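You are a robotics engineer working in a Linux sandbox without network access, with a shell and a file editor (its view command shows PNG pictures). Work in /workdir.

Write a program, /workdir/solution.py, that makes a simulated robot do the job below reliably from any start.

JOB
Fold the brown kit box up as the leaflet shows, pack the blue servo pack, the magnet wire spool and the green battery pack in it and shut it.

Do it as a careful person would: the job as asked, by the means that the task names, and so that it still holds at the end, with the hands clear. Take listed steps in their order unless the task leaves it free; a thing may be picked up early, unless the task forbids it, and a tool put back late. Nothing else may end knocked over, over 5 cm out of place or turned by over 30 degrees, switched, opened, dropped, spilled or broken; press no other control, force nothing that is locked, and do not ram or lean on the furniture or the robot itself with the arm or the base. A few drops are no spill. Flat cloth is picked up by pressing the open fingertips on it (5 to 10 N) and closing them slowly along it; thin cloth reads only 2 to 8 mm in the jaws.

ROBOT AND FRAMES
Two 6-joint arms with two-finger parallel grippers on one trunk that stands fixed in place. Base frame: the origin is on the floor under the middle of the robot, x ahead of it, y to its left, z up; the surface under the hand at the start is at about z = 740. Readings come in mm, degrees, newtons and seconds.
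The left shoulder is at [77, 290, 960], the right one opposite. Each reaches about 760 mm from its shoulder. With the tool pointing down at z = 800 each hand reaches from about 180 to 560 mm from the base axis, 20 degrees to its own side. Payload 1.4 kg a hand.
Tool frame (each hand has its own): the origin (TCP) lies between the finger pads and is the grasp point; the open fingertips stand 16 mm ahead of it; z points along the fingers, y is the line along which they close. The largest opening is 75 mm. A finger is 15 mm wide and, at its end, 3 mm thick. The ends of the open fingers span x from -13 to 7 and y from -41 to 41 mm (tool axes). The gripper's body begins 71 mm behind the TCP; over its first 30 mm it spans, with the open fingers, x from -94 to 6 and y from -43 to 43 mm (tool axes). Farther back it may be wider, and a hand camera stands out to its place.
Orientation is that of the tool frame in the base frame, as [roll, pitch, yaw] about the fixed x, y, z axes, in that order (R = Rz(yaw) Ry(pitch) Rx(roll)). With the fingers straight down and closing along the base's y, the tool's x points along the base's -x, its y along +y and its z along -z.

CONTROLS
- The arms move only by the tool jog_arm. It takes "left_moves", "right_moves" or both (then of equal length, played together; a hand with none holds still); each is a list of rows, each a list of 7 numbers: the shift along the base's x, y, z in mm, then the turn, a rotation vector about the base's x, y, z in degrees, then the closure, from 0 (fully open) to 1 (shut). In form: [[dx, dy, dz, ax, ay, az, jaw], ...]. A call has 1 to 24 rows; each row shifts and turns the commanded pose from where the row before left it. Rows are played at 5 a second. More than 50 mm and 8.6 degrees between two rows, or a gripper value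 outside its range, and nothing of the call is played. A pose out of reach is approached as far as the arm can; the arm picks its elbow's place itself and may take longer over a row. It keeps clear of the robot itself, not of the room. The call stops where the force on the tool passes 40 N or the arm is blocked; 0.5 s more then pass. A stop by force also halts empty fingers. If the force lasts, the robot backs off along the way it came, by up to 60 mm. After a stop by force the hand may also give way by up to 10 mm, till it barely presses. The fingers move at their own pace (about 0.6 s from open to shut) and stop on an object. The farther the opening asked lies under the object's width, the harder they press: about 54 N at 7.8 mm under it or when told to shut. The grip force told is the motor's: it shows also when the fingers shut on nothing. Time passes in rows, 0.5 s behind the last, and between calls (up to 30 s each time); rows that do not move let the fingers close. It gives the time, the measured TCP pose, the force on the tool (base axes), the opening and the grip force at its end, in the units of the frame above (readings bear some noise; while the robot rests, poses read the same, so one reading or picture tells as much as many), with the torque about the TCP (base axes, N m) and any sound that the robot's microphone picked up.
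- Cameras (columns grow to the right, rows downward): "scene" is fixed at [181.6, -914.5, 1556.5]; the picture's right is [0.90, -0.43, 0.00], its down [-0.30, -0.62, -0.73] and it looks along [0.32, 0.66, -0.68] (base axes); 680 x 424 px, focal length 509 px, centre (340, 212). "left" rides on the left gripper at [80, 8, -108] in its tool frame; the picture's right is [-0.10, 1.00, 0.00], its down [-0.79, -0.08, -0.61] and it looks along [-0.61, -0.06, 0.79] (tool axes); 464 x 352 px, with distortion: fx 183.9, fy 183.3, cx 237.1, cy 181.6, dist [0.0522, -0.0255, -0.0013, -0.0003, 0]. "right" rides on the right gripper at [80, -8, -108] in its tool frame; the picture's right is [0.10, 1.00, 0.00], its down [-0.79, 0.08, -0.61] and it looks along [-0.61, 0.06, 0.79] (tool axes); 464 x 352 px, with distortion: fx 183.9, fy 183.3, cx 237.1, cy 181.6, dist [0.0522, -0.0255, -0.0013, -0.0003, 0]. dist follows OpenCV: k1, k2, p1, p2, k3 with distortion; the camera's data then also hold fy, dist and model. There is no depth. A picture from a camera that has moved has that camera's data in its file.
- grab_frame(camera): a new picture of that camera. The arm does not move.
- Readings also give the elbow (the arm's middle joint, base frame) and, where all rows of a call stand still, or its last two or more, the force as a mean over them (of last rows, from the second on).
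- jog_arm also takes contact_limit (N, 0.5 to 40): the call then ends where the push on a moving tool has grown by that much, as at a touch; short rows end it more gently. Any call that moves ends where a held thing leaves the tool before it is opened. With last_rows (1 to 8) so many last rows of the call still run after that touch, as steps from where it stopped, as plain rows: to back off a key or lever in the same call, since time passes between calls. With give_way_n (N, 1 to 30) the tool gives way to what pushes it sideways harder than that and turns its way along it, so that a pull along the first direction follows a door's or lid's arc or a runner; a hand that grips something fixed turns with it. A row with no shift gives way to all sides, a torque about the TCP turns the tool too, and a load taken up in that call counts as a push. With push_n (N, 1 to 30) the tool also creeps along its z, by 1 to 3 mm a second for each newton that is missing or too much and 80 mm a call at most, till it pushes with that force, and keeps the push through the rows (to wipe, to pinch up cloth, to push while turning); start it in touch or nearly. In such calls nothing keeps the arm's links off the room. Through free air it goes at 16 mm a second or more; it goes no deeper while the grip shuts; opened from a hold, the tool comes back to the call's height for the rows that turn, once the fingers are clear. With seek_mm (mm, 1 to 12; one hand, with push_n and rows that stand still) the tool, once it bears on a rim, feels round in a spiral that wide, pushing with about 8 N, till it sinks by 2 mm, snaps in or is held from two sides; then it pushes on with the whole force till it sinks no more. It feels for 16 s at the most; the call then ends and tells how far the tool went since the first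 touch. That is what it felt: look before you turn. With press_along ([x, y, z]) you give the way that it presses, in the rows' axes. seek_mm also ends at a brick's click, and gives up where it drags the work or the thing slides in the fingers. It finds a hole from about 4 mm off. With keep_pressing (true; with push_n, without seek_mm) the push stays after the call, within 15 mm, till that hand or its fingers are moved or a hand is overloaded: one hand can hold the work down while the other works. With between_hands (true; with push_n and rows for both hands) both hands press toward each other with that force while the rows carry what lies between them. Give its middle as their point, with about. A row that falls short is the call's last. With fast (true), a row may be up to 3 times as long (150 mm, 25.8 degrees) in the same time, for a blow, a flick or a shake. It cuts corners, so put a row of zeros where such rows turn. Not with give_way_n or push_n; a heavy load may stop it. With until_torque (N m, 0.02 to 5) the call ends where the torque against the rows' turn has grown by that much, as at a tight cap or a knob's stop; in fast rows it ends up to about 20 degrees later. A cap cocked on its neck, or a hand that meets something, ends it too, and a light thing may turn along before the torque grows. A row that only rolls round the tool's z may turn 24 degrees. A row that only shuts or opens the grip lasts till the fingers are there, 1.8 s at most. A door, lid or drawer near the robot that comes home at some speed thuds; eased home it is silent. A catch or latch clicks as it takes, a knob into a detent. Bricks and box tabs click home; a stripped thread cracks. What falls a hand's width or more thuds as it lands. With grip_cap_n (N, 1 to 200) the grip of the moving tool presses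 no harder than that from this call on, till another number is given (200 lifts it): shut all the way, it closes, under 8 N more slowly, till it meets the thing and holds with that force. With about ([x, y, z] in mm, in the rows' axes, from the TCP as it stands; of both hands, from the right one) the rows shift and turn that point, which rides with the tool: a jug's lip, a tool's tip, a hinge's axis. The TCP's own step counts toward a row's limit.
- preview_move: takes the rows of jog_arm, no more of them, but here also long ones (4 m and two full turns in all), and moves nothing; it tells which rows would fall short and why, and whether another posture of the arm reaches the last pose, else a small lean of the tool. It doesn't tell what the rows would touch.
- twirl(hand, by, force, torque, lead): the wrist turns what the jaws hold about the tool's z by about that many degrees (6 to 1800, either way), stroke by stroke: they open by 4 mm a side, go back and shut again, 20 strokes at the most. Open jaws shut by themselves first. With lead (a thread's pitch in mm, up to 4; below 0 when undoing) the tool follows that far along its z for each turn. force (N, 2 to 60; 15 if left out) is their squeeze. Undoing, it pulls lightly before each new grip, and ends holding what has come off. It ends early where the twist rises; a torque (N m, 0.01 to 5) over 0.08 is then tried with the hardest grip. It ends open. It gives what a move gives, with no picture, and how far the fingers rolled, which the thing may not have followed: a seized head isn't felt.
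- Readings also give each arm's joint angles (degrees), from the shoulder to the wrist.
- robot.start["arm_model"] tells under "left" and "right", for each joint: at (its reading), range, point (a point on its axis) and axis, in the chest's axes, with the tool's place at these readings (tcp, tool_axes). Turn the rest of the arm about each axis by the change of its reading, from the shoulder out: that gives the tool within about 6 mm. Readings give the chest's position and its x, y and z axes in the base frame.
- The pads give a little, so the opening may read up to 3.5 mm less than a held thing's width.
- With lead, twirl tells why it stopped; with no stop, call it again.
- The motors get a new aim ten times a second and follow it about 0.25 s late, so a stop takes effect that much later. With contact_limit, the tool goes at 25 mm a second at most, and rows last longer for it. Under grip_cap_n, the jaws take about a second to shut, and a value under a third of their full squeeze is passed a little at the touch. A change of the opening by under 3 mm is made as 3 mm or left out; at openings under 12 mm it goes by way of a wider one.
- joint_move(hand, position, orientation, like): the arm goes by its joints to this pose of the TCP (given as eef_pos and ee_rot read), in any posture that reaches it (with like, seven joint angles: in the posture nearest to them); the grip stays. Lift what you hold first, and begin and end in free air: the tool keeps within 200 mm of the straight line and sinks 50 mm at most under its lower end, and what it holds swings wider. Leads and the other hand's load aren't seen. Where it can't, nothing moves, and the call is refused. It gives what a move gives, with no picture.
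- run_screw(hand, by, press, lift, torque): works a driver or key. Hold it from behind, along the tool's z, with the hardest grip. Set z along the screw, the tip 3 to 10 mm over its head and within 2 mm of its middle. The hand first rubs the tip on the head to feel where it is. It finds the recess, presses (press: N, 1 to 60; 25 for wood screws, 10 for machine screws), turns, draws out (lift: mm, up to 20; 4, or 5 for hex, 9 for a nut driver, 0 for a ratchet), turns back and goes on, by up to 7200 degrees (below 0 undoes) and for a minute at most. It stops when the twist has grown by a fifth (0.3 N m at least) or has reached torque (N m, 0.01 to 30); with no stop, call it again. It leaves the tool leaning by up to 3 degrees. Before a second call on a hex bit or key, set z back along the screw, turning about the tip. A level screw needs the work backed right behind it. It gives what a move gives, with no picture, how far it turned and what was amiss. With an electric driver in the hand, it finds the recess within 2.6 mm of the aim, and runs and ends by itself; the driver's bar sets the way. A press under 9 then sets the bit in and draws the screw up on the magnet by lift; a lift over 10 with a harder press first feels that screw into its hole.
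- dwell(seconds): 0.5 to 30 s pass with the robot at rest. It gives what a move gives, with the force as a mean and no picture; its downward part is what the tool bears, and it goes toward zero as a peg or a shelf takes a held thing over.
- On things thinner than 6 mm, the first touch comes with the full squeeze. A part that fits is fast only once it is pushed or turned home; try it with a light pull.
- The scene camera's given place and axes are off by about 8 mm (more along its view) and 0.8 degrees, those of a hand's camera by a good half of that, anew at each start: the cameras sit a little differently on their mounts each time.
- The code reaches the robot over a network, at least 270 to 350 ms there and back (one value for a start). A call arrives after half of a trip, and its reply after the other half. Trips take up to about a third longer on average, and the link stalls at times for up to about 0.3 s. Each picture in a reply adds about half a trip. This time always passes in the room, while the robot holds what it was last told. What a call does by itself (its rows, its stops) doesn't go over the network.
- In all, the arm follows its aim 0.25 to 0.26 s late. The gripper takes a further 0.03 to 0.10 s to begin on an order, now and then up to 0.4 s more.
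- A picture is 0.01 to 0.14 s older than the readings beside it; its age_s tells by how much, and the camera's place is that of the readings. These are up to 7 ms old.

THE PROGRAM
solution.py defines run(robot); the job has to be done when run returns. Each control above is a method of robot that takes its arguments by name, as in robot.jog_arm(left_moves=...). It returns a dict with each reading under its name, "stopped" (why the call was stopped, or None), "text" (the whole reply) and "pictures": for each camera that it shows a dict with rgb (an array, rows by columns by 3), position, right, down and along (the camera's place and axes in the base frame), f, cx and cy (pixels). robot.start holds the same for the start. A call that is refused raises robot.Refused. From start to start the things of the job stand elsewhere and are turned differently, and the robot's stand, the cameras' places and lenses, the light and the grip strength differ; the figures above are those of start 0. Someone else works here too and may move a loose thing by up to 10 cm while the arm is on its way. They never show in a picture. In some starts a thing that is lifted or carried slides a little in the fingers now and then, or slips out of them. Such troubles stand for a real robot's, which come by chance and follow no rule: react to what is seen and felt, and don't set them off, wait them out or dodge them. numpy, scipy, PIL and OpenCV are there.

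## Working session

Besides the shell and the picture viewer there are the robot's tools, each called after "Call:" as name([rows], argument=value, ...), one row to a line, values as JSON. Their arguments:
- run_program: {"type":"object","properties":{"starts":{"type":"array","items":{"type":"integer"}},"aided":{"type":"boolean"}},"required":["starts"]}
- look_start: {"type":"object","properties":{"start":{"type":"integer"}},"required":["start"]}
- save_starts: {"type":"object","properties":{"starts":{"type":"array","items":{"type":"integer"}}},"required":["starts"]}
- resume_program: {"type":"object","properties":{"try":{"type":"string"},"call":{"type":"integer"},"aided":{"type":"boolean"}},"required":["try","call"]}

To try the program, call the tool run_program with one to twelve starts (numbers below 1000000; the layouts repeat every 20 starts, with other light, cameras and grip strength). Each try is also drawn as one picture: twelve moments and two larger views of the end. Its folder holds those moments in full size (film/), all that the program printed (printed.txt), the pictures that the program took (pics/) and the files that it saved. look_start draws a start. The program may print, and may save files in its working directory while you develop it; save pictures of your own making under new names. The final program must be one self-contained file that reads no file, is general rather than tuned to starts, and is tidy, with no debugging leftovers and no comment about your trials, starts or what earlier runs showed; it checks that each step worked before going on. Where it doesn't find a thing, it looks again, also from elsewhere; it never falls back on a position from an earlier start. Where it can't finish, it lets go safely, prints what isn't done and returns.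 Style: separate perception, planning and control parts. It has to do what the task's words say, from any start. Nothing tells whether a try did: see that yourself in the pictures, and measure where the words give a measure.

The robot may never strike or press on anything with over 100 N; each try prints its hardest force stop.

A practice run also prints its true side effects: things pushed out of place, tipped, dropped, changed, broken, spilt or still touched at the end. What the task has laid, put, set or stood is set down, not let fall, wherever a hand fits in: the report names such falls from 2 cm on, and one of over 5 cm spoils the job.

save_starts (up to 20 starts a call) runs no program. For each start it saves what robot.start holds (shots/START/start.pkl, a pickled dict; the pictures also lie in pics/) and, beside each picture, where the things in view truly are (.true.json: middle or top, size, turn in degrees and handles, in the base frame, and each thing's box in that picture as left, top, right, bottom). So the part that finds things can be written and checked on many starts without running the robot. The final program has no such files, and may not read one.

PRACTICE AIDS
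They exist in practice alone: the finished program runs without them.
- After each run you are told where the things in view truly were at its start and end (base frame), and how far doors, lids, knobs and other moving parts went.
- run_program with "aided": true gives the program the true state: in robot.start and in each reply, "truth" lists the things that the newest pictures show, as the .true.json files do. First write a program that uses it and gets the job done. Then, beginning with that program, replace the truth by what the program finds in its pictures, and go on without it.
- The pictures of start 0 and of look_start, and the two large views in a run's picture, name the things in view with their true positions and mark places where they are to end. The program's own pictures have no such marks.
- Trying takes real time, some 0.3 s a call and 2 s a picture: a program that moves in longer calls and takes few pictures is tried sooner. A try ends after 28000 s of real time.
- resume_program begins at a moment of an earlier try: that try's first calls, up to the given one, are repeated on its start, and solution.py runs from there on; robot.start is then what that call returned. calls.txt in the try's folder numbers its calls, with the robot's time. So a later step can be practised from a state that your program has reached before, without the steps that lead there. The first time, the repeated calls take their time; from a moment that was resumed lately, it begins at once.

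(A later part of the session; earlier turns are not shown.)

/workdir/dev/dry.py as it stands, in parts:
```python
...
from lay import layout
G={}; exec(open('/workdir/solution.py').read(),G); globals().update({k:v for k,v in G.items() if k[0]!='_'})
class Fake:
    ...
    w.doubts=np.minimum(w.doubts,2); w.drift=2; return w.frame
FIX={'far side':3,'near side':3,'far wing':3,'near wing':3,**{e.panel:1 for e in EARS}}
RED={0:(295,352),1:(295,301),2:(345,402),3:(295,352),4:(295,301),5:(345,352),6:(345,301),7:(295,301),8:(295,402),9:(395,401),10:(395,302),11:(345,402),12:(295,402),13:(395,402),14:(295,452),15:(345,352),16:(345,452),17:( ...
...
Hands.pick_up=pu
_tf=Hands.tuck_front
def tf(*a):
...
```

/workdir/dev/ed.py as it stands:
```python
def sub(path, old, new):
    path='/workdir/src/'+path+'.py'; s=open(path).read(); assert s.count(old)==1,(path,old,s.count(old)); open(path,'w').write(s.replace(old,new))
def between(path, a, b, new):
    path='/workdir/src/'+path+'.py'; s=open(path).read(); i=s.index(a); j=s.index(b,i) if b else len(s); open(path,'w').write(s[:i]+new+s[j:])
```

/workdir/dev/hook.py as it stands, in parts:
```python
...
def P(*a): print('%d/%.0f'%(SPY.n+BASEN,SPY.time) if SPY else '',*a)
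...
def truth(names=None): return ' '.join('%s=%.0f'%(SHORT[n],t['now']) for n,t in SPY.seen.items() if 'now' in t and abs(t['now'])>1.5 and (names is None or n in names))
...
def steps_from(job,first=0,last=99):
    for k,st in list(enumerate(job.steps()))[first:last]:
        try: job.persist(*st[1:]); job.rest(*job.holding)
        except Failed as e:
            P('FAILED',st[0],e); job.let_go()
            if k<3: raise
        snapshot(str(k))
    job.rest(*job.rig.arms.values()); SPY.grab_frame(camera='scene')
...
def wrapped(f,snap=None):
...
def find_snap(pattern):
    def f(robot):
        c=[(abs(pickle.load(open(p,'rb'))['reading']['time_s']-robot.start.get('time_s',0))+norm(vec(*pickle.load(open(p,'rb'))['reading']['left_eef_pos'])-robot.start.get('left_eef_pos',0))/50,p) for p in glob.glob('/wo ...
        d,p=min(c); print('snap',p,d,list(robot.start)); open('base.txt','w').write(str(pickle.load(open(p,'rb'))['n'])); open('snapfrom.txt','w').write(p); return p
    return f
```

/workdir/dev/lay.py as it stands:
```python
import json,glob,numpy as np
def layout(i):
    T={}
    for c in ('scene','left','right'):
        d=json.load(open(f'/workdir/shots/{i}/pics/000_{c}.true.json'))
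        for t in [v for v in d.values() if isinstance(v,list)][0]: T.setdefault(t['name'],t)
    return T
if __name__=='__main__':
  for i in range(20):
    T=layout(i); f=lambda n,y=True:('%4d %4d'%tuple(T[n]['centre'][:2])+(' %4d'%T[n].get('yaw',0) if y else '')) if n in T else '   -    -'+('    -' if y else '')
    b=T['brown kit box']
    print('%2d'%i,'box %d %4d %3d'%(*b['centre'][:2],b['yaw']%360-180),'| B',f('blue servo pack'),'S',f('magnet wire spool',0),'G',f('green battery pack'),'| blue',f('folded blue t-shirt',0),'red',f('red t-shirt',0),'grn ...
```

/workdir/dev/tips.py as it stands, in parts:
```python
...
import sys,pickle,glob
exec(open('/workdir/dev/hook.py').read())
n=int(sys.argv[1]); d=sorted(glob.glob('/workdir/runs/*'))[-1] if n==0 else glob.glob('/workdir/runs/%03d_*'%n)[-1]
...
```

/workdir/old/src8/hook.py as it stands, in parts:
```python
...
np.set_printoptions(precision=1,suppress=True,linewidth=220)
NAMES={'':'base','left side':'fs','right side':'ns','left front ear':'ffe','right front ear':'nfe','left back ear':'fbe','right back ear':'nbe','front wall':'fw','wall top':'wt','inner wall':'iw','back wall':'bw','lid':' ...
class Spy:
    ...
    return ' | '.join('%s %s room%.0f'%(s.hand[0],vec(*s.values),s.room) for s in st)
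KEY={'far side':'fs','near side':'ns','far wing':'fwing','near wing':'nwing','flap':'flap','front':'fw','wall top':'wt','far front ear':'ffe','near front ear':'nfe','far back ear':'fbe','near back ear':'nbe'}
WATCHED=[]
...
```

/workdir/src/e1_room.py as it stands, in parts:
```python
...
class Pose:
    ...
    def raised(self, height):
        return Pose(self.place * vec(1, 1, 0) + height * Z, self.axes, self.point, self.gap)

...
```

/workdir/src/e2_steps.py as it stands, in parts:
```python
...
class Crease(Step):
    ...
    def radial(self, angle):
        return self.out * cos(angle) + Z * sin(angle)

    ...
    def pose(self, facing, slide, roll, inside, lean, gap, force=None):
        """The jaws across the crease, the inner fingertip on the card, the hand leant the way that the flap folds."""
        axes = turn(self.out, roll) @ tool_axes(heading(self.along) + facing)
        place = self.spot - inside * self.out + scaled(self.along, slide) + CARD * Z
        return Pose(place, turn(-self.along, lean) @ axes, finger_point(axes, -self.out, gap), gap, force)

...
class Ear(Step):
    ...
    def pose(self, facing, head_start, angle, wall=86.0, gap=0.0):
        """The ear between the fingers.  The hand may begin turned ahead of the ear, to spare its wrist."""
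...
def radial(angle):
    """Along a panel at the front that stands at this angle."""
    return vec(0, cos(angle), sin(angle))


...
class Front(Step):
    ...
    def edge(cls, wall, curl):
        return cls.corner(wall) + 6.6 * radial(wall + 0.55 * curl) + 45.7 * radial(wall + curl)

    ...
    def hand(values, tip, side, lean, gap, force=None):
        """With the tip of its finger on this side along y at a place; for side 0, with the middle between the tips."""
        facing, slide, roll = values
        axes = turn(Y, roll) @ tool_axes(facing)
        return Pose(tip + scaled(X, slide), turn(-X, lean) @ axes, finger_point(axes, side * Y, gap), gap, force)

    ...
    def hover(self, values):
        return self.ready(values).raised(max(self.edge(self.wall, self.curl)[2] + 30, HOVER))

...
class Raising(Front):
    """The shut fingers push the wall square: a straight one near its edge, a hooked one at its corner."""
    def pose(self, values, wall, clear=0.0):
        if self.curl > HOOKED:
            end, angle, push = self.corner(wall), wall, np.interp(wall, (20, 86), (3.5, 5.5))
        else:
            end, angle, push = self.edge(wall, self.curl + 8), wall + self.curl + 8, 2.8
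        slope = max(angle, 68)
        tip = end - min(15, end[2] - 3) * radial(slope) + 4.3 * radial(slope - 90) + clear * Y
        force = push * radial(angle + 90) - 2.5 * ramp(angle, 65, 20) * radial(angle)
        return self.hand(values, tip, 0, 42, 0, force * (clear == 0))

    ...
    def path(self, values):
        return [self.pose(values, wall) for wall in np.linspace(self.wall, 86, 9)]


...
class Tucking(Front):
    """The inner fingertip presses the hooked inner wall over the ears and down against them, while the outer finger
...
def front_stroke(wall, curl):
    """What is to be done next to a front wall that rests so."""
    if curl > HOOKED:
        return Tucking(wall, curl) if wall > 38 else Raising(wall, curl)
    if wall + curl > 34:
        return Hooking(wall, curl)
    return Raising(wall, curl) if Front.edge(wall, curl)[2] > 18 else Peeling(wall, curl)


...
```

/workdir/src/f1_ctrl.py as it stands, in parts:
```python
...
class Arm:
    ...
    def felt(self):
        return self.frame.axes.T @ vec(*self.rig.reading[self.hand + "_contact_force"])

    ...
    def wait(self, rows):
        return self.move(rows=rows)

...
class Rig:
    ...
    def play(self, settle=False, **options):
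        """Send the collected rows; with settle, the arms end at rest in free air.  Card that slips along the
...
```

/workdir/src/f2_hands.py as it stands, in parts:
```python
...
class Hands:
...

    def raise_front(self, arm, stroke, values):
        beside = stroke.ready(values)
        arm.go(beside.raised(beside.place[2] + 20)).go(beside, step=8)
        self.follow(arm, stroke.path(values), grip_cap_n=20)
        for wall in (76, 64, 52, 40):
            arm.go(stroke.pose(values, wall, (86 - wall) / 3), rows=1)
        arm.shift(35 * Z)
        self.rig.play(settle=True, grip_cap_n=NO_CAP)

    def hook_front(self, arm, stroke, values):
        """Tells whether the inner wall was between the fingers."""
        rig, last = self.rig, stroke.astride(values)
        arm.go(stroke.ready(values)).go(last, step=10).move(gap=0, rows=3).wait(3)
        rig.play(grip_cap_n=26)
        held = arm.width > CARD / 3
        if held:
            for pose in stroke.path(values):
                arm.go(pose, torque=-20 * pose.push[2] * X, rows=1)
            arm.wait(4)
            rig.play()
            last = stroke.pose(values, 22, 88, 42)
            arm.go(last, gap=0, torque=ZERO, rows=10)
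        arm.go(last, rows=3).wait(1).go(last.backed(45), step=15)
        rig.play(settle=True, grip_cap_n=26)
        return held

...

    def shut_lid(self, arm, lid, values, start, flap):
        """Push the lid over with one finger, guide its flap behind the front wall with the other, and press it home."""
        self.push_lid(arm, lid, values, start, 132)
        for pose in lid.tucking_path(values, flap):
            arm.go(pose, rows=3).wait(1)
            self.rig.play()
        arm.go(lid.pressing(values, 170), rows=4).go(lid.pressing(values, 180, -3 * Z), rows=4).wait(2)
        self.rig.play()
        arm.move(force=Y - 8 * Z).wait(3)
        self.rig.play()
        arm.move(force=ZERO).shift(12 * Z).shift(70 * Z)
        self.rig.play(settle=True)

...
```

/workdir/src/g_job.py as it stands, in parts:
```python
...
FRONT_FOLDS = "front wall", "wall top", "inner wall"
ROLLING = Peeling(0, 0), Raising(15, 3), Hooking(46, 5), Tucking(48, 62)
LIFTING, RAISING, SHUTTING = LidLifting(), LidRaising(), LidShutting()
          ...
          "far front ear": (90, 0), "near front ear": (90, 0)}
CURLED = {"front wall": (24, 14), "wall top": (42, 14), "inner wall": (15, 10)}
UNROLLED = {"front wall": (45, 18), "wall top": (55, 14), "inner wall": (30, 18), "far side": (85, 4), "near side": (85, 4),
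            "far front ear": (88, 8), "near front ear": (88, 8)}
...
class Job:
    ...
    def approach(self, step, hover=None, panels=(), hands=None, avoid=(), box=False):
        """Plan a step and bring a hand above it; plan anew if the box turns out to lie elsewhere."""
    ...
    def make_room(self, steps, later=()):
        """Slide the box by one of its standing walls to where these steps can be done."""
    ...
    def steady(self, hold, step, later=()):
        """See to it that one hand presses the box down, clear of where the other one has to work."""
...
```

```bash
cd /workdir && python dev/lv.py 65 12 0 400 v | sed -e 's/ns=[0-9]* //; s/fs=[0-9]* //' | head -120
```

```text
snap /workdir/runs/064_start12/snap_2.pkl 0.005656854249492863 ['stopped', 'text', 'time_s', 'left_eef_pos', 'left_ee_rot', 'left_contact_force', 'left_mean force', 'left
161 station (349,87,-4) -> (336,55,-10) -11>24 4s
163 TOW  l ['far side', (87.0), 180] -0 0 r24 |l fs 91/88
170 PRESS_DOWN  r -30 16 -5 164 -3 -14 r23
173 PEEL_FRONT  l 0 -0 -0 r24 |l fw -0/0 wt -2/-0(5) iw -1/-0(5) |l wt -2/-0(4) iw -1/-0(4)
178 PEEL_FRONT  l 0 -0 -0 r24 |l fw 1/0 wt -3/-0(5) iw -2/-0(5) |l wt -3/-0(4) iw -2/-0(5)
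183 PEEL_FRONT  l 0 -0 -0 r24 |l fw 1/0 wt -4/-0(5) iw -3/-0(5) |l wt -4/-0(4) iw -2/-0(5)
188 PEEL_FRONT  l 0 -0 -0 r24 |l fw 1/0 wt -4/0(5) iw -2/0(5) |l wt -4/0(4) iw -2/0(5)
193 PEEL_FRONT  l 0 -0 -0 r24 |l fw 2/1 wt -5/-0(5) iw -3/-0(5) |l wt -5/-0(4) iw -2/-0(5)
198 PEEL_FRONT  l 0 -0 -0 r24 |l fw 14/14 wt -5/0(5) iw -2/1(5) |l wt -5/0(5) iw -3/1(5)
203 RAISE_FRONT  l 0 -1 -1 r24
204 l g[-1 171 11] e[-6 -7 7] F[2 5 -2] w0/0 fw=18 nfe=85 ffe=84
205 l g[-1 171 11] e[-6 -7 7] F[-1 3 -1] w0/0 fw=18 nfe=85 ffe=84
206 l g[-1 171 11] e[-5 -7 6] F[2 3 -1] w0/0 fw=18 nfe=85 ffe=84
207 l g[-1 166 26] e[-4 -4 1] F[2 3 -2] w0/0 iw=2 wt=2 fw=22 nfe=85 ffe=84
208 l g[-1 159 40] e[-4 -2 -1] F[3 4 -2] w0/0 iw=3 wt=4 fw=28 nfe=85 ffe=84
209 l g[-1 149 53] e[-4 0 -3] F[2 3 -3] w0/0 iw=5 wt=5 fw=34 nfe=85 ffe=84
210 l g[-1 138 64] e[-4 2 -4] F[3 3 -2] w0/0 iw=6 wt=7 fw=40 nfe=85 ffe=84
211 l g[-1 125 73] e[-2 3 -3] F[3 3 -2] w0/0 iw=6 wt=7 fw=49 nfe=85 ffe=84 ns=85
212 l g[-1 111 80] e[-1 3 -3] F[4 3 -2] w0/0 iw=6 wt=7 fw=60 ffe=86 nfe=85 ns=85
213 l g[-1 98 85] e[-1 3 -3] F[3 3 -2] w0/0 iw=6 wt=7 fw=69 ffe=87 nfe=86 ns=84
214 l g[-1 85 87] e[-1 2 -2] F[4 3 -2] w0/0 iw=6 wt=7 fw=79 ffe=88 nfe=88 ns=84
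215 l g[-1 166 86] e[2 -0 2] F[-1 0 -2] w0/0 fw=37 ffe=84 nfe=85 |l fw 42/37(7) wt -5/1(5) iw -2/1(5) |l fw 39/37 wt -5/1(4) iw -2/1(5) |l wt -5/1(4) iw -2/1(
220 RAISE_FRONT  l 0 -1 -2 r24
221 l g[-1 151 51] e[-2 -8 9] F[3 2 -1] w0/0 fw=43 nfe=85 ffe=84
222 l g[-1 151 51] e[-0 -8 7] F[3 1 -0] w0/0 fw=43 ffe=84 nfe=85
223 l g[-1 151 51] e[1 -8 6] F[3 3 -0] w0/0 fw=43 ffe=84 nfe=85
224 l g[-1 144 58] e[1 -3 3] F[3 2 -2] w0/0 fw=45 ffe=84 nfe=85
225 l g[-1 136 65] e[2 -2 1] F[4 2 -2] w0/0 fw=50 ffe=84 nfe=85 ns=84
226 l g[-1 128 71] e[2 -0 0] F[4 3 -1] w0/0 wt=2 fw=54 ffe=84 nfe=85 ns=84
227 l g[-1 119 76] e[2 2 -1] F[4 2 -1] w0/0 wt=2 fw=59 ffe=85 nfe=85 ns=84
228 l g[-1 110 81] e[2 1 -1] F[4 4 -1] w0/0 iw=2 wt=2 fw=66 ffe=86 nfe=86 ns=84
229 l g[-1 101 84] e[1 2 -2] F[4 2 -2] w0/0 iw=2 wt=3 fw=71 ffe=87 nfe=86 ns=84
230 l g[-1 93 86] e[1 2 -2] F[4 2 -1] w0/0 iw=3 wt=4 fw=76 ffe=88 nfe=87 ns=84
231 l g[-1 84 87] e[1 2 -2] F[4 3 -1] w0/0 iw=3 wt=4 fw=82 ffe=88 nfe=88 ns=84
232 l g[-1 165 87] e[1 1 3] F[1 -0 -2] w0/0 fw=41 ffe=84 nfe=85 |l fw 39/41(9) wt -5/1(5) iw -2/1(5) |l fw 43/41 wt -4/1(5) iw -1/1(5) |l wt -4/1(5) iw -1/1(5
240 HOOK_FRONT  l 0 -0 -0 r24
241 l g[-6 135 54] e[1 -2 -1] F[-1 -0 2] w2/0 iw=5 wt=4 fw=37 nfe=85 ffe=84 fs=84
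243 l g[-6 108 27] e[-1 3 3] F[-4 3 14] w2/0 iw=115 fw=14 wt=9 nfe=85 ffe=100 fs=87
244 l g[-6 126 95] e[-5 -1 1] F[0 -1 -3] w42/42 iw=64 fw=22 nfe=85 ffe=84 |l fw 17/22(4) wt 47/1(9) iw 25/64(7) |r wt 42/1(6) iw 23/64(6)
248 PRESS_DOWN  r -30 -5 1 -48 -16 -17 r15 |l wt 43/1(4) iw 25/64(4)
251 RAISE_FRONT  l 0 -5 -3 r21
252 l g[-5 119 2] e[2 -8 9] F[4 3 -2] w0/0 fw=33 iw=64 ffe=84 nfe=85 fs=87
253 l g[-5 119 2] e[3 -8 9] F[2 2 -1] w0/0 fw=33 iw=64 ffe=84 nfe=85 fs=87
254 l g[-5 119 2] e[3 -8 8] F[1 1 -1] w0/0 fw=33 iw=64 ffe=84 nfe=85 fs=87
255 l g[-5 116 9] e[2 -5 3] F[3 1 -3] w0/0 fw=33 iw=64 ffe=84 nfe=85 fs=87
256 l g[-5 113 15] e[2 -3 1] F[4 2 -3] w0/0 fw=38 iw=64 ffe=84 nfe=85 fs=87
257 l g[-5 108 20] e[2 -1 -1] F[4 2 -4] w0/0 fw=42 iw=64 ffe=84 nfe=85 fs=87
258 l g[-5 103 25] e[3 0 -1] F[3 2 -4] w0/0 fw=48 iw=64 ffe=84 nfe=85 fs=87
259 l g[-5 97 29] e[3 0 -1] F[4 3 -2] w0/0 fw=56 iw=64 ffe=85 nfe=85 fs=86
260 l g[-5 91 32] e[3 4 -2] F[3 4 -2] w0/0 fw=59 iw=64 ffe=86 nfe=85 fs=86
261 l g[-5 86 34] e[3 6 -4] F[4 6 -3] w0/0 fw=62 iw=64 ffe=86 nfe=85 fs=86
262 l g[-5 81 35] e[3 7 -6] F[4 6 -2] w0/0 fw=68 iw=64 ffe=87 nfe=86 fs=86
263 l g[-5 81 35] e[3 6 -6] F[2 6 -2] w0/0 fw=69 iw=64 ffe=87 nfe=86 fs=86
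264 l g[-5 81 35] e[3 5 -5] F[2 5 -3] w0/0 fw=72 iw=64 ffe=87 nfe=86 fs=86
265 l g[-5 126 52] e[-0 0 1] F[1 -0 -1] w0/0 iw=64 fw=32 nfe=85 ffe=84 |l fw 28/32 wt 42/1(5) iw 25/64(5) |l wt 43/1(4) iw 26/64(4)
268 RAISE_FRONT  l 0 -3 -3 r19
269 l g[-3 116 10] e[0 -10 7] F[3 3 -3] w0/0 fw=39 iw=64 ffe=84 nfe=85 fs=86
270 l g[-3 116 10] e[0 -10 7] F[3 2 -2] w0/0 fw=40 iw=64 ffe=84 nfe=85 fs=86
271 l g[-3 116 10] e[1 -10 7] F[1 0 -2] w0/0 fw=40 iw=64 ffe=84 nfe=85 fs=86
272 l g[-3 113 15] e[-0 -6 3] F[2 0 -3] w0/0 fw=40 iw=64 ffe=84 nfe=85 fs=86
273 l g[-3 109 20] e[0 -3 2] F[4 3 -3] w0/0 fw=43 iw=64 ffe=84 nfe=85 fs=86
274 l g[-3 104 24] e[0 -1 1] F[3 2 -2] w0/0 fw=48 iw=64 ffe=84 nfe=85 fs=86
275 l g[-3 99 27] e[1 1 -1] F[3 2 -2] w0/0 fw=52 iw=64 ffe=84 nfe=85 fs=86
276 l g[-3 94 30] e[1 1 -0] F[4 4 -2] w0/0 fw=58 iw=64 ffe=85 nfe=85 fs=85
277 l g[-3 89 32] e[1 4 -4] F[3 4 -2] w0/0 fw=59 iw=64 ffe=85 nfe=85 fs=85
278 l g[-3 85 34] e[2 4 -5] F[3 5 -2] w0/0 fw=64 iw=64 ffe=86 nfe=85 fs=85
279 l g[-3 81 35] e[2 6 -5] F[4 4 -3] w0/0 fw=69 iw=64 ffe=86 nfe=86 fs=85
280 l g[-3 126 52] e[1 2 0] F[0 -1 -1] w0/0 iw=64 fw=32 ffe=84 nfe=85 |l fw 29/32 wt 44/1(5) iw 27/64(5) |l wt 44/1(4) iw 28/64(4)
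283 RAISE_FRONT  l 0 -2 -3 r20
284 l g[-2 116 10] e[1 -9 7] F[4 2 -3] w0/0 fw=39 iw=64 ffe=84 nfe=85 fs=85
285 l g[-2 116 10] e[1 -9 7] F[2 2 -2] w0/0 fw=40 iw=64 ffe=84 nfe=85 fs=85
286 l g[-2 116 10] e[1 -9 7] F[1 1 -1] w0/0 fw=40 iw=64 ffe=84 nfe=85 fs=85
287 l g[-2 113 15] e[1 -6 2] F[2 2 -3] w0/0 fw=40 iw=64 ffe=84 nfe=85 fs=85
288 l g[-2 109 19] e[1 -3 0] F[4 1 -2] w0/0 fw=43 iw=64 ffe=84 nfe=85 fs=85
289 l g[-2 104 24] e[1 -2 -1] F[4 2 -3] w0/0 fw=48 iw=64 ffe=84 nfe=85 fs=85
290 l g[-2 99 27] e[1 -0 -1] F[4 3 -3] w0/0 fw=52 iw=64 ffe=84 nfe=85 fs=85
291 l g[-2 94 30] e[1 1 -1] F[4 4 -2] w0/0 fw=58 iw=64 ffe=84 nfe=85 fs=84
292 l g[-2 89 32] e[1 3 -4] F[1 4 -3] w0/0 fw=60 iw=64 ffe=84 nfe=85 fs=84
293 l g[-2 85 34] e[1 4 -6] F[3 4 -3] w0/0 fw=64 iw=64 ffe=85 nfe=85 fs=84
294 l g[-2 81 35] e[1 5 -6] F[4 4 -2] w0/0 fw=70 iw=64 ffe=86 nfe=86 fs=84
295 l g[-2 126 52] e[-1 -0 -1] F[0 -2 -2] w0/0 iw=64 fw=33 nfe=85 ffe=84 |l fw 29/33 wt 44/1(5) iw 28/63(5) |l wt 43/1(4) iw 28/63(4)
298 RAISE_FRONT  l 0 -2 -3 r21
299 l g[-2 116 10] e[4 -9 9] F[3 4 -2] w0/0 fw=40 iw=63 ffe=84 nfe=85 fs=84
300 l g[-2 116 10] e[4 -9 9] F[3 1 -1] w0/0 fw=41 iw=63 ffe=84 nfe=85 fs=84
301 l g[-2 116 10] e[4 -8 8] F[2 1 -2] w0/0 fw=41 iw=63 ffe=84 nfe=85 fs=84
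302 l g[-2 112 15] e[3 -5 3] F[4 2 -2] w0/0 fw=40 iw=63 ffe=84 nfe=85 fs=84
303 l g[-2 108 20] e[3 -3 1] F[5 2 -2] w0/0 fw=44 iw=63 ffe=84 nfe=85 fs=84
304 l g[-2 104 24] e[3 -2 -0] F[4 2 -2] w0/0 fw=48 iw=63 ffe=84 nfe=85 fs=84
305 l g[-2 99 27] e[3 0 -2] F[3 3 -1] w0/0 fw=52 iw=63 ffe=84 nfe=85 fs=84
306 l g[-2 94 30] e[3 1 -1] F[3 4 -1] w0/0 fw=58 iw=63 ffe=84 nfe=85 fs=84
307 l g[-2 89 33] e[3 3 -4] F[4 4 -3] w0/0 fw=60 iw=63 ffe=84 nfe=85 fs=84
308 l g[-2 85 34] e[3 5 -6] F[4 4 -3] w0/0 fw=63 iw=63 ffe=85 nfe=85 fs=83
309 l g[-2 81 35] e[3 6 -7] F[3 5 -2] w0/0 fw=68 iw=63 ffe=86 nfe=85 fs=83
310 l g[-2 81 35] e[3 4 -6] F[3 5 -3] w0/0 fw=71 iw=63 ffe=86 nfe=86 fs=83
311 l g[-2 126 52] e[0 1 1] F[-0 -1 -2] w0/0 iw=63 fw=34 ffe=84 nfe=85 |l fw 30/34 wt 44/1(5) iw 28/63(5) |l wt 42/1(4) iw 28/63(4)
314 RAISE_FRONT  l 0 -2 -3 r21
315 l g[-2 115 10] e[1 -9 8] F[3 3 -2] w0/0 fw=41 iw=63 ffe=84 nfe=85 fs=83
316 l g[-2 115 10] e[1 -9 8] F[2 3 -2] w0/0 fw=41 iw=63 ffe=84 nfe=85 fs=83
317 l g[-2 115 10] e[1 -9 7] F[2 2 -1] w0/0 fw=41 iw=63 ffe=84 nfe=85 fs=83
318 l g[-2 112 15] e[1 -6 3] F[3 2 -3] w0/0 fw=41 iw=63 ffe=84 nfe=85 fs=83
319 l g[-2 108 20] e[1 -3 0] F[4 2 -4] w0/0 fw=44 iw=63 ffe=84 nfe=85 fs=83
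320 l g[-2 104 24] e[1 -2 -1] F[2 2 -2] w0/0 fw=48 iw=63 ffe=84 nfe=85 fs=83
321 l g[-2 99 28] e[1 -1 -1] F[3 2 -3] w0/0 fw=54 iw=63 ffe=84 nfe=85 fs=83
322 l g[-2 94 30] e[1 1 -2] F[3 2 -2] w0/0 fw=58 iw=63 ffe=84 nfe=85 fs=83
323 l g[-2 89 33] e[1 4 -3] F[2 4 -2] w0/0 fw=61 iw=63 ffe=84 nfe=85 fs=83
324 l g[-2 85 34] e[2 4 -5] F[4 6 -2] w0/0 fw=65 iw=63 ffe=85 nfe=85 fs=83
325 l g[-2 81 35] e[2 5 -6] F[4 5 -1] w0/0 fw=71 iw=63 ffe=86 nfe=86 fs=83
326 l g[-2 126 52] e[1 2 -1] F[1 -0 -2] w0/0 iw=63 fw=34 ffe=84 nfe=85 |l fw 30/34 wt 43/1(5) iw 28/63(5) |l wt 42/1(4) iw 28/63(4)
329 RAISE_FRONT  l 0 -2 -3 r21
330 l g[-2 115 11] e[1 -8 10] F[3 3 -2] w0/0 fw=42 iw=63 ffe=84 nfe=85 fs=83
331 l g[-2 115 11] e[2 -9 10] F[2 3 -2] w0/0 fw=43 iw=63 ffe=84 nfe=85 fs=83
332 l g[-2 115 11] e[2 -9 9] F[2 2 -1] w0/0 fw=42 iw=63 ffe=84 nfe=85 fs=83
333 l g[-2 112 16] e[2 -5 4] F[3 2 -2] w0/0 fw=42 iw=63 ffe=84 nfe=85 fs=83
334 l g[-2 108 20] e[2 -2 1] F[4 3 -3] w0/0 fw=44 iw=63 ffe=84 nfe=85 fs=83
335 l g[-2 103 24] e[2 -0 -1] F[2 2 -3] w0/0 fw=47 iw=63 ffe=84 nfe=85 fs=83
336 l g[-2 99 28] e[2 -0 -0] F[3 3 -2] w0/0 fw=54 iw=63 ffe=84 nfe=85 fs=83
337 l g[-2 93 31] e[2 1 -1] F[4 4 -1] w0/0 fw=58 iw=63 ffe=84 nfe=85 fs=83
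338 l g[-2 89 33] e[2 4 -4] F[4 6 -3] w0/0 fw=60 iw=63 ffe=84 nfe=85 fs=83
```

```bash
cd /workdir && cp runs/064_start12/snap_2.pkl runs/065_start12/snap_2.pkl; cat runs/065_start12/base.txt; echo; python dev/rp.py 65 12 170 202 fw,wt,iw | cut -c1-170; grep -A1 "PEEL" runs/065_start12/out.txt | grep see | cut -c1-100; echo; for s in 12 15 17 18 3 6; do python dev/lv.py 64 $s | grep PEEL | cut -c1-70; done
```

```text
161
176/434  see l m0.98/89 (338,55,-10) z+2 T(347,58,-9) fw -0/0(3) wt -2/-0(5) iw -1/-0(5)
181/447  see l m1.00/90 (338,55,-10) z+2 T(347,58,-9) fw 1/0(3) wt -3/-0(5) iw -2/-0(5)
186/460  see l m1.00/89 (338,55,-10) z+2 T(347,58,-9) fw 1/0(3) wt -4/-0(5) iw -3/-0(5)
191/473  see l m1.00/88 (338,56,-10) z+2 T(348,58,-9) fw 1/0(3) wt -4/0(5) iw -2/0(5)
196/486  see l m1.00/91 (339,56,-10) z+2 T(348,58,-9) fw 2/1(3) wt -5/-0(5) iw -3/-0(5)
201/498  see l m1.00/81 (339,56,-10) z+2 T(348,58,-9) fw 14/14(3) wt -5/0(5) iw -2/1(5)

172 PEEL  l 0 -9 -3 r11 |l fw -0/0 wt 0/0(5) |r wt 2/0(4)
183 PEEL  l 0 -8 -3 r12 |l fw 12/14 wt 1/0(5) |l wt 0/0(4)
195 PEEL  l 0 -1 -6 r9 |l fw 10/8 wt 2/8(5) |r wt 4/8(4)
168 PEEL  l 0 -10 -6 r7 |l fw 13/15 wt 2/1(5) |r wt 3/0(4)
178 PEEL  l 0 -0 -0 r24 |l fw 9/11 wt 1/0(5) |l wt 1/0(4)
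183 PEEL  l 0 -0 -0 r24 |l fw 20/22 wt 3/1(5) |l wt 2/1(4)
154 PEEL  l 0 -3 4 r24 |l fw 10/12 wt 0/0(5) |l wt -1/0(4)
160 PEEL  l 0 -5 2 r21 |l fw 9/10 wt 1/1(5) |l wt 0/1(4)
165 PEEL  l 0 -4 2 r21 |l fw 20/20 wt 2/2(5) |l wt 2/2(4)Traceback (most recent call last):
  File "/workdir/dev/rp.py", line 6, in <module>
    base=int(open(d+'/out.txt').readline().split('/')[0]) if not glob.glob(d+'/snap_0.pkl') else 0
         ~~~^^^^^^^^^^^^^^^^^^^^^^^^^^^^^^^^^^^^^^^^^^^^^
ValueError: invalid literal for int() with base 10: 'snap '
```

```bash
cd /workdir && sed -i "s|^base=int(open(d+'/out.txt').*|base=0|" dev/rp.py && python dev/rp.py 65 12 170 202 fw,wt,iw | cut -c1-170; echo; python dev/rp.py 64 12 172 186 fw,wt,iw | cut -c1-170;  python dev/rp.py 64 17 168 171 fw,wt,iw | cut -c1-170; python dev/rp.py 64 3 154 157 fw,wt,iw | cut -c1-170
```

```text
171 r n7 [-5 -48 -1][-5 -48 -1] z[3 13] w0/0 G39 F[-2 -2 26] (347,58,-9) fw=0 wt=-0  
172 l n8 [-6 150 78][-5 184 70] z[-1 -13] w35/30 G0 F[-3 0 1] (347,58,-9) iw=0 wt=-0 fw=0  
174 l n24 [-10 81 84][-10 111 75] z[-1 -16] w31/30 G0 F[-0 1 -2] (347,58,-9) fw=0 wt=-0 iw=-0  
175 l n11 [-9 156 80][-9 186 72] z[-1 -15] w31/30 G0 F[1 1 -3] (347,58,-9) iw=-0 wt=-0 fw=0  
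177 l n3 [-6 149 78][-6 179 70] z[-0 -14] w31/30 G0 F[4 0 -2] (347,58,-9) iw=-0 wt=-0 fw=0  
179 l n24 [-7 81 84][-7 111 75] z[-1 -16] w31/30 G0 F[1 0 -2] (347,58,-9) fw=0 wt=-0 iw=-0  
180 l n11 [-5 156 83][-5 186 75] z[-0 -15] w31/30 G0 F[-1 -1 -2] (347,58,-9) iw=-0 wt=-0 fw=0  
182 l n3 [-7 150 79][-7 180 71] z[-0 -14] w31/30 G0 F[5 1 -1] (347,58,-9) iw=-0 wt=-0 fw=0  
184 l n24 [-8 82 84][-8 112 76] z[-1 -16] w31/30 G0 F[-1 1 -2] (347,58,-9) fw=0 wt=-0 iw=-0  
185 l n11 [-6 155 83][-6 185 75] z[-0 -14] w31/30 G0 F[0 -0 -2] (347,58,-9) iw=-0 wt=-0 fw=0  
187 l n3 [-6 152 79][-6 182 72] z[0 -14] w31/30 G0 F[4 1 -1] (347,58,-9) iw=-0 wt=-0 fw=0  
189 l n24 [-9 81 83][-9 111 75] z[-1 -16] w31/30 G0 F[-1 -0 -2] (348,58,-9) fw=0 wt=0 iw=0  
190 l n11 [-7 155 82][-7 185 74] z[-0 -15] w31/30 G0 F[0 -2 -2] (348,58,-9) iw=0 wt=0 fw=0  
192 l n3 [-8 150 79][-8 180 72] z[-0 -14] w31/30 G0 F[4 1 -0] (348,58,-9) iw=0 wt=0 fw=0  
194 l n24 [-8 83 82][-7 112 74] z[-0 -16] w31/30 G0 F[-0 1 -2] (348,58,-9) fw=1 wt=-0 iw=-0  
195 l n11 [-5 155 81][-5 185 73] z[-0 -14] w31/30 G0 F[-0 -0 -1] (348,58,-9) iw=-0 wt=-0 fw=1  
197 l n3 [-4 152 82][-4 182 74] z[0 -14] w31/30 G0 F[4 0 -1] (348,58,-9) iw=-0 wt=-0 fw=1  
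199 l n24 [-8 102 81][-8 132 75] z[-0 -12] w32/30 G2 F[-0 4 0] (348,58,-9) iw=12 wt=13 fw=37  
200 l n11 [-7 156 80][-7 187 73] z[0 -14] w31/30 G0 F[-0 -0 -2] (348,58,-9) iw=1 wt=0 fw=14  
202 l n6 [-6 193 72][-6 193 72] z[1 -41] w0/0 G38 F[-3 -2 1] (348,58,-9) iw=1 wt=0 fw=14  

173 l n24 [-18 84 84][-17 114 75] z[2 -16] w31/30 G0 F[1 1 -3] (353,60,-9) fw=0 wt=0 iw=1  
174 l n11 [-13 156 83][-13 186 75] z[3 -15] w31/30 G0 F[1 -1 -3] (353,60,-9) iw=1 wt=0 fw=0  
176 r n6 [-19 -34 79][-19 -34 79] z[12 28] w0/0 G39 F[0 -1 -2] (353,60,-9) iw=1 wt=0 fw=0  
177 r n17 [-1 -453 169][-13 -379 167] z[-0 -1] w75/75 G0 F[0 1 -2] (353,60,-9) iw=1 wt=0 fw=0  
178 l n8 [-109 234 169][-121 308 170] z[0 0] w75/75 G0 F[3 1 0] (353,60,-9) iw=1 wt=0 fw=0  
179 r n18 [-20 -31 71][-20 -31 71] z[12 28] w0/0 G35 F[1 -2 3] (353,60,-9) fw=0 wt=0  
181 r n7 [-32 -41 6][-32 -41 6] z[11 29] w0/0 G35 F[-3 -5 25] (358,67,-9) fw=0 wt=0  
182 l n8 [-19 149 78][-18 178 71] z[3 -14] w30/30 G0 F[-4 1 0] (358,67,-9) iw=1 wt=0 fw=0  
184 l n24 [-13 101 81][-12 131 75] z[3 -11] w30/30 G2 F[0 5 0] (358,67,-9) iw=12 wt=13 fw=38  
185 l n11 [-15 157 77][-14 186 70] z[2 -14] w30/30 G0 F[-0 -0 -2] (358,67,-9) iw=1 wt=0 fw=14  
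169 l n24 [-18 112 82][-18 141 76] z[6 -12] w30/30 G1 F[1 3 -1] (381,80,-16) iw=11 wt=12 fw=38  
170 l n11 [-17 170 81][-17 199 74] z[6 -14] w30/30 G0 F[-0 -1 -1] (381,80,-16) iw=1 wt=1 fw=15  
155 l n24 [-18 128 78][-19 157 72] z[-3 -12] w29/30 G3 F[2 5 0] (390,-3,0) iw=13 wt=15 fw=32  
156 l n11 [-21 180 79][-22 208 72] z[-3 -14] w29/30 G0 F[1 -1 -2] (390,-3,0) iw=1 wt=0 fw=12  
```

```bash
cd /workdir && cat > /tmp/e2.py <<'EOF'
exec(open('/workdir/dev/ed.py').read())
sub('e2_steps','6.6 * radial(wall + 0.55 * curl)','6.6 * radial(wall + 0.3 * curl)')
sub('e2_steps','np.interp(wall, (20, 86), (3.5, 5.5))','np.interp(wall, (20, 86), (3, 7.5))')
sub('e2_steps','tip = end - min(15, end[2] - 3) * radial(slope)','tip = end - min(12, end[2] - 3) * radial(slope)')
sub('e2_steps','np.linspace(self.wall, 86, 9)]','np.linspace(self.wall + 9, 90, 8)]')
sub('e2_steps','return Tucking(wall, curl) if wall > 38 else Raising(wall, curl)','return Tucking(wall, curl) if wall > np.interp(curl, (72, 85), (12, 38)) else Raising(wall, curl)')
sub('g_job','Tucking(48, 62)','Tucking(22, 64)')
sub('g_job','CURLED = {"front wall": (24, 14), "wall top": (42, 14), "inner wall": (15, 10)}','CURLED = {"front wall": (24, 14), "wall top": (5, 8), "inner wall": (58, 16)}')
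sub('g_job','"wall top": (55, 14), "inner wall": (30, 18)','"wall top": (35, 16), "inner wall": (60, 16)')
sub('f2_hands','arm.go(stroke.pose(values, wall, (86 - wall) / 3), rows=1)','arm.go(stroke.pose(values, wall, (90 - wall) / 3), rows=1)')
EOF
python /tmp/e2.py && cat > solution.py <<'EOF'
exec(open('/workdir/dev/hook.py').read())
VERBOSE={'raise_front','hook_front','tuck_front','shut_lid'}
WATCHED=['front wall','wall top','inner wall','far side','near side','far front ear','near front ear']
def main(job):
    rig=job.rig
    job.make_room(ROLLING); st=job.front_stroke(); job.steady(ROLL_HOLD,st,[ROLLING[1]])
    arm,values=job.approach(st,panels=['front wall'])
    for lean,N,down,first in ((14,7,4,4),(14,7,8,4),(4,7,8,4),(14,11,8,4),(4,11,8,4),(-6,9,8,4),(26,9,8,4),(4,9,8,2),(4,9,8,12)):
        def at(wall,clear=0):
            tip=(st.edge(wall,wall/2)-CARD/2*Z)*vec(1,1,.85)+clear*Y
            return st.hand(values,tip,1,lean,30,-N*Y*(clear==0)-down*Z*(wall==0 and clear<11))
        arm.go(at(0,12).raised(14)).go(at(0,12),step=6).go(at(0,10),rows=1).go(at(0),rows=4).wait(2); rig.play()
        a='%s %s'%((arm.tip).round(1),arm.felt.round(0))
        for w in range(first,13,first): arm.go(at(w),rows=1)
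        rig.play()
        P('VAR',lean,N,down,first,a,'->',arm.tip.round(1),arm.felt.round(0),truth(WATCHED[:3]))
        arm.go(at(10,20),rows=2); rig.play()
    arm.go(st.hover(values)); rig.play(settle=True)
    steps_from(job,3,4)
run=wrapped(main,find_snap('064_start*/snap_2.pkl'))
EOF
python - <<'EOF'
s=open('/workdir/solution.py').read()
open('/tmp/sol_keep.py','w').write(s)
open('/workdir/solution.py','w').write(s.replace("    rig=job.rig\n","    rig=job.rig; steps_from(job,0,3)\n").replace(",find_snap('064_start*/snap_2.pkl')",""))
EOF
python dev/dry.py "[12]"; grep "FRONT\|VAR" /tmp/dry/12/out.txt | cut -c1-100; cp /tmp/sol_keep.py solution.py
```

```text
12 (364,74,-0) 9>17 | (344,54,-7) -3>22 | end  cpu 22  t=209/533
134/378 VAR 14 7 4 4 [-11.1 151.   -1.8] [1. 0. 0.] -> [ -3.9 145.3  27.1] [1. 0. 0.] 
137/384 VAR 14 7 8 4 [-17.7 153.1  -7.8] [1. 0. 0.] -> [ -3.9 145.3  27.1] [1. 0. 0.] 
140/390 VAR 4 7 8 4 [-12.9 149.4  -9.6] [1. 0. 0.] -> [  0.5 143.9  25.2] [1. 0. 0.] 
143/396 VAR 14 11 8 4 [-19.4 137.8  -4.6] [1. 0. 0.] -> [ -5.7 129.9  30.5] [1. 0. 0.] 
146/402 VAR 4 11 8 4 [-12.2 133.2  -7.4] [1. 0. 0.] -> [  1.1 127.4  27.6] [1. 0. 0.] 
149/408 VAR -6 9 8 4 [ -6.6 137.1 -11.5] [1. 0. 0.] -> [  6.  133.9  23.5] [1. 0. 0.] 
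152/415 VAR 26 9 8 4 [-22.3 149.8  -5.3] [1. 0. 0.] -> [-10.4 140.   31.3] [1. 0. 0.] 
155/422 VAR 4 9 8 2 [-12.5 141.3  -8.6] [1. 0. 0.] -> [  0.9 135.6  26.3] [1. 0. 0.] 
158/428 VAR 4 9 8 12 [-12.5 141.3  -8.6] [1. 0. 0.] -> [  0.9 135.6  26.3] [1. 0. 0.] 
161/433 PEEL_FRONT  l 0 -2 -9 room 22
164/443 RAISE_FRONT  l 0 1 2 room 14
178/468 HOOK_FRONT  l 0 -0 -0 room 24
186/495 TUCK_FRONT  l 0 -3 2 room 19
```

Call:
resume_program(try="064_start12", call=161, aided=true)

```text
start 12: the program ran to its end; ended at 908 s after 262 calls; force stops 0; side effects: kit box front is still touched; kit box inner is still touched; picture: runs/066_start12/film.png
truly, at the start (base frame, mm): brown kit box middle [298.0, 78.0, 741.0], turned -145.0 degrees; blue servo pack middle [551.0, 172.0, 752.0], turned 88.0 degrees; brown kit box inside top [299.0, 77.0, 743.0], turned -145.0 degrees; magnet wire spool middle [535.0, 24.0, 751.0], turned -67.0 degrees; green battery pack middle [553.0, -116.0, 751.0], turned 123.0 degrees; brown kit box right back ear middle [266.0, -65.0, 741.0], turned to 0.0 degrees (shut 90.0, open 0.0); brown kit box right lid wing middle [330.0, -139.0, 741.0], turned to 0.0 degrees (shut 90.0, open 0.0); brown kit box right side middle [209.0, 16.0, 741.0], turned to -0.0 degrees (shut 90.0, open 0.0); brown kit box back wall middle [355.0, -3.0, 741.0], turned to -0.0 degrees (shut 90.0, open 0.0); brown kit box lid middle [409.0, -80.0, 741.0], turned to 0.0 degrees (shut 90.0, open 0.0); brown kit box front wall middle [241.0, 160.0, 741.0], turned to -0.0 degrees (shut 90.0, open 0.0); brown kit box wall top middle [225.0, 183.0, 741.0], turned to -0.0 degrees (shut 90.0, open 0.0); brown kit box left front ear middle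 [329.0, 223.0, 741.0], turned to -0.0 degrees (shut 90.0, open 0.0); brown kit box inner wall middle [209.0, 205.0, 741.0], turned to 0.0 degrees (shut 90.0, open 0.0); brown kit box left side middle [387.0, 140.0, 741.0], turned to -0.0 degrees (shut 90.0, open 0.0); brown kit box right front ear middle [151.0, 99.0, 741.0], turned to -0.0 degrees (shut 90.0, open 0.0)
truly, at the end (base frame, mm): brown kit box middle [360.0, 72.0, 757.0], turned 173.0 degrees; blue servo pack middle [551.0, 172.0, 752.0], turned 88.0 degrees; brown kit box inside top [360.0, 70.0, 758.0], turned 173.0 degrees; magnet wire spool middle [606.0, -34.0, 751.0], turned -57.0 degrees; green battery pack middle [555.0, -120.0, 751.0], turned 129.0 degrees; brown kit box wall top middle [369.0, 143.0, 820.0], turned to 33.6 degrees (shut 90.0, open 0.0); brown kit box inner wall middle [366.0, 122.0, 808.0], turned to 93.7 degrees (shut 90.0, open 0.0); brown kit box front wall middle [369.0, 145.0, 792.0], turned to 81.6 degrees (shut 90.0, open 0.0); brown kit box left side middle [444.0, 58.0, 781.0], turned to 88.2 degrees (shut 90.0, open 0.0); brown kit box right front ear middle [313.0, 145.0, 793.0], turned to 88.8 degrees (shut 90.0, open 0.0); brown kit box left back ear middle [408.0, -12.0, 771.0], turned to 84.1 degrees (shut 90.0, open 0.0); brown kit box right side middle [275.0, 79.0, 781.0], turned to 88.0 degrees (shut 90.0, open 0.0); brown kit box back wall middle [348.0, -26.0, 744.0], turned to 5.0 degrees (shut 90.0, open 0.0); brown kit box right back ear middle [294.0, 3.0, 771.0], turned to 85.3 degrees (shut 90.0, open 0.0); brown kit box lid middle [336.0, -119.0, 742.0], turned to 2.9 degrees (shut 90.0, open 0.0); brown kit box left lid wing middle [433.0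, -134.0, 742.0], turned to 0.3 degrees (shut 90.0, open 0.0)
truly, parts that move: brown kit box right back ear turns from 90 (shut) to 0 (open) degrees: 0 at the start, 0 to 86 on the way, 85.3 at the end; brown kit box right lid wing turns from 90 (shut) to 0 (open) degrees: 0 at the start, 0 to 0.1 on the way, 0.1 at the end; brown kit box right side turns from 90 (shut) to 0 (open) degrees: -0 at the start, -0 to 92.1 on the way, 88 at the end; brown kit box back wall turns from 90 (shut) to 0 (open) degrees: -0 at the start, -0.6 to 6.8 on the way, 5 at the end; brown kit box lid turns from 90 (shut) to 0 (open) degrees: 0 at the start, -0.5 to 2.9 on the way, 2.9 at the end; brown kit box front wall turns from 90 (shut) to 0 (open) degrees: -0 at the start, -0.1 to 90.8 on the way, 81.6 at the end; brown kit box wall top turns from 90 (shut) to 0 (open) degrees: -0 at the start, -0.4 to 60 on the way, 33.6 at the end; brown kit box left front ear turns from 90 (shut) to 0 (open) degrees: -0 at the start, -0 to 100.3 on the way, 88.9 at the end
```

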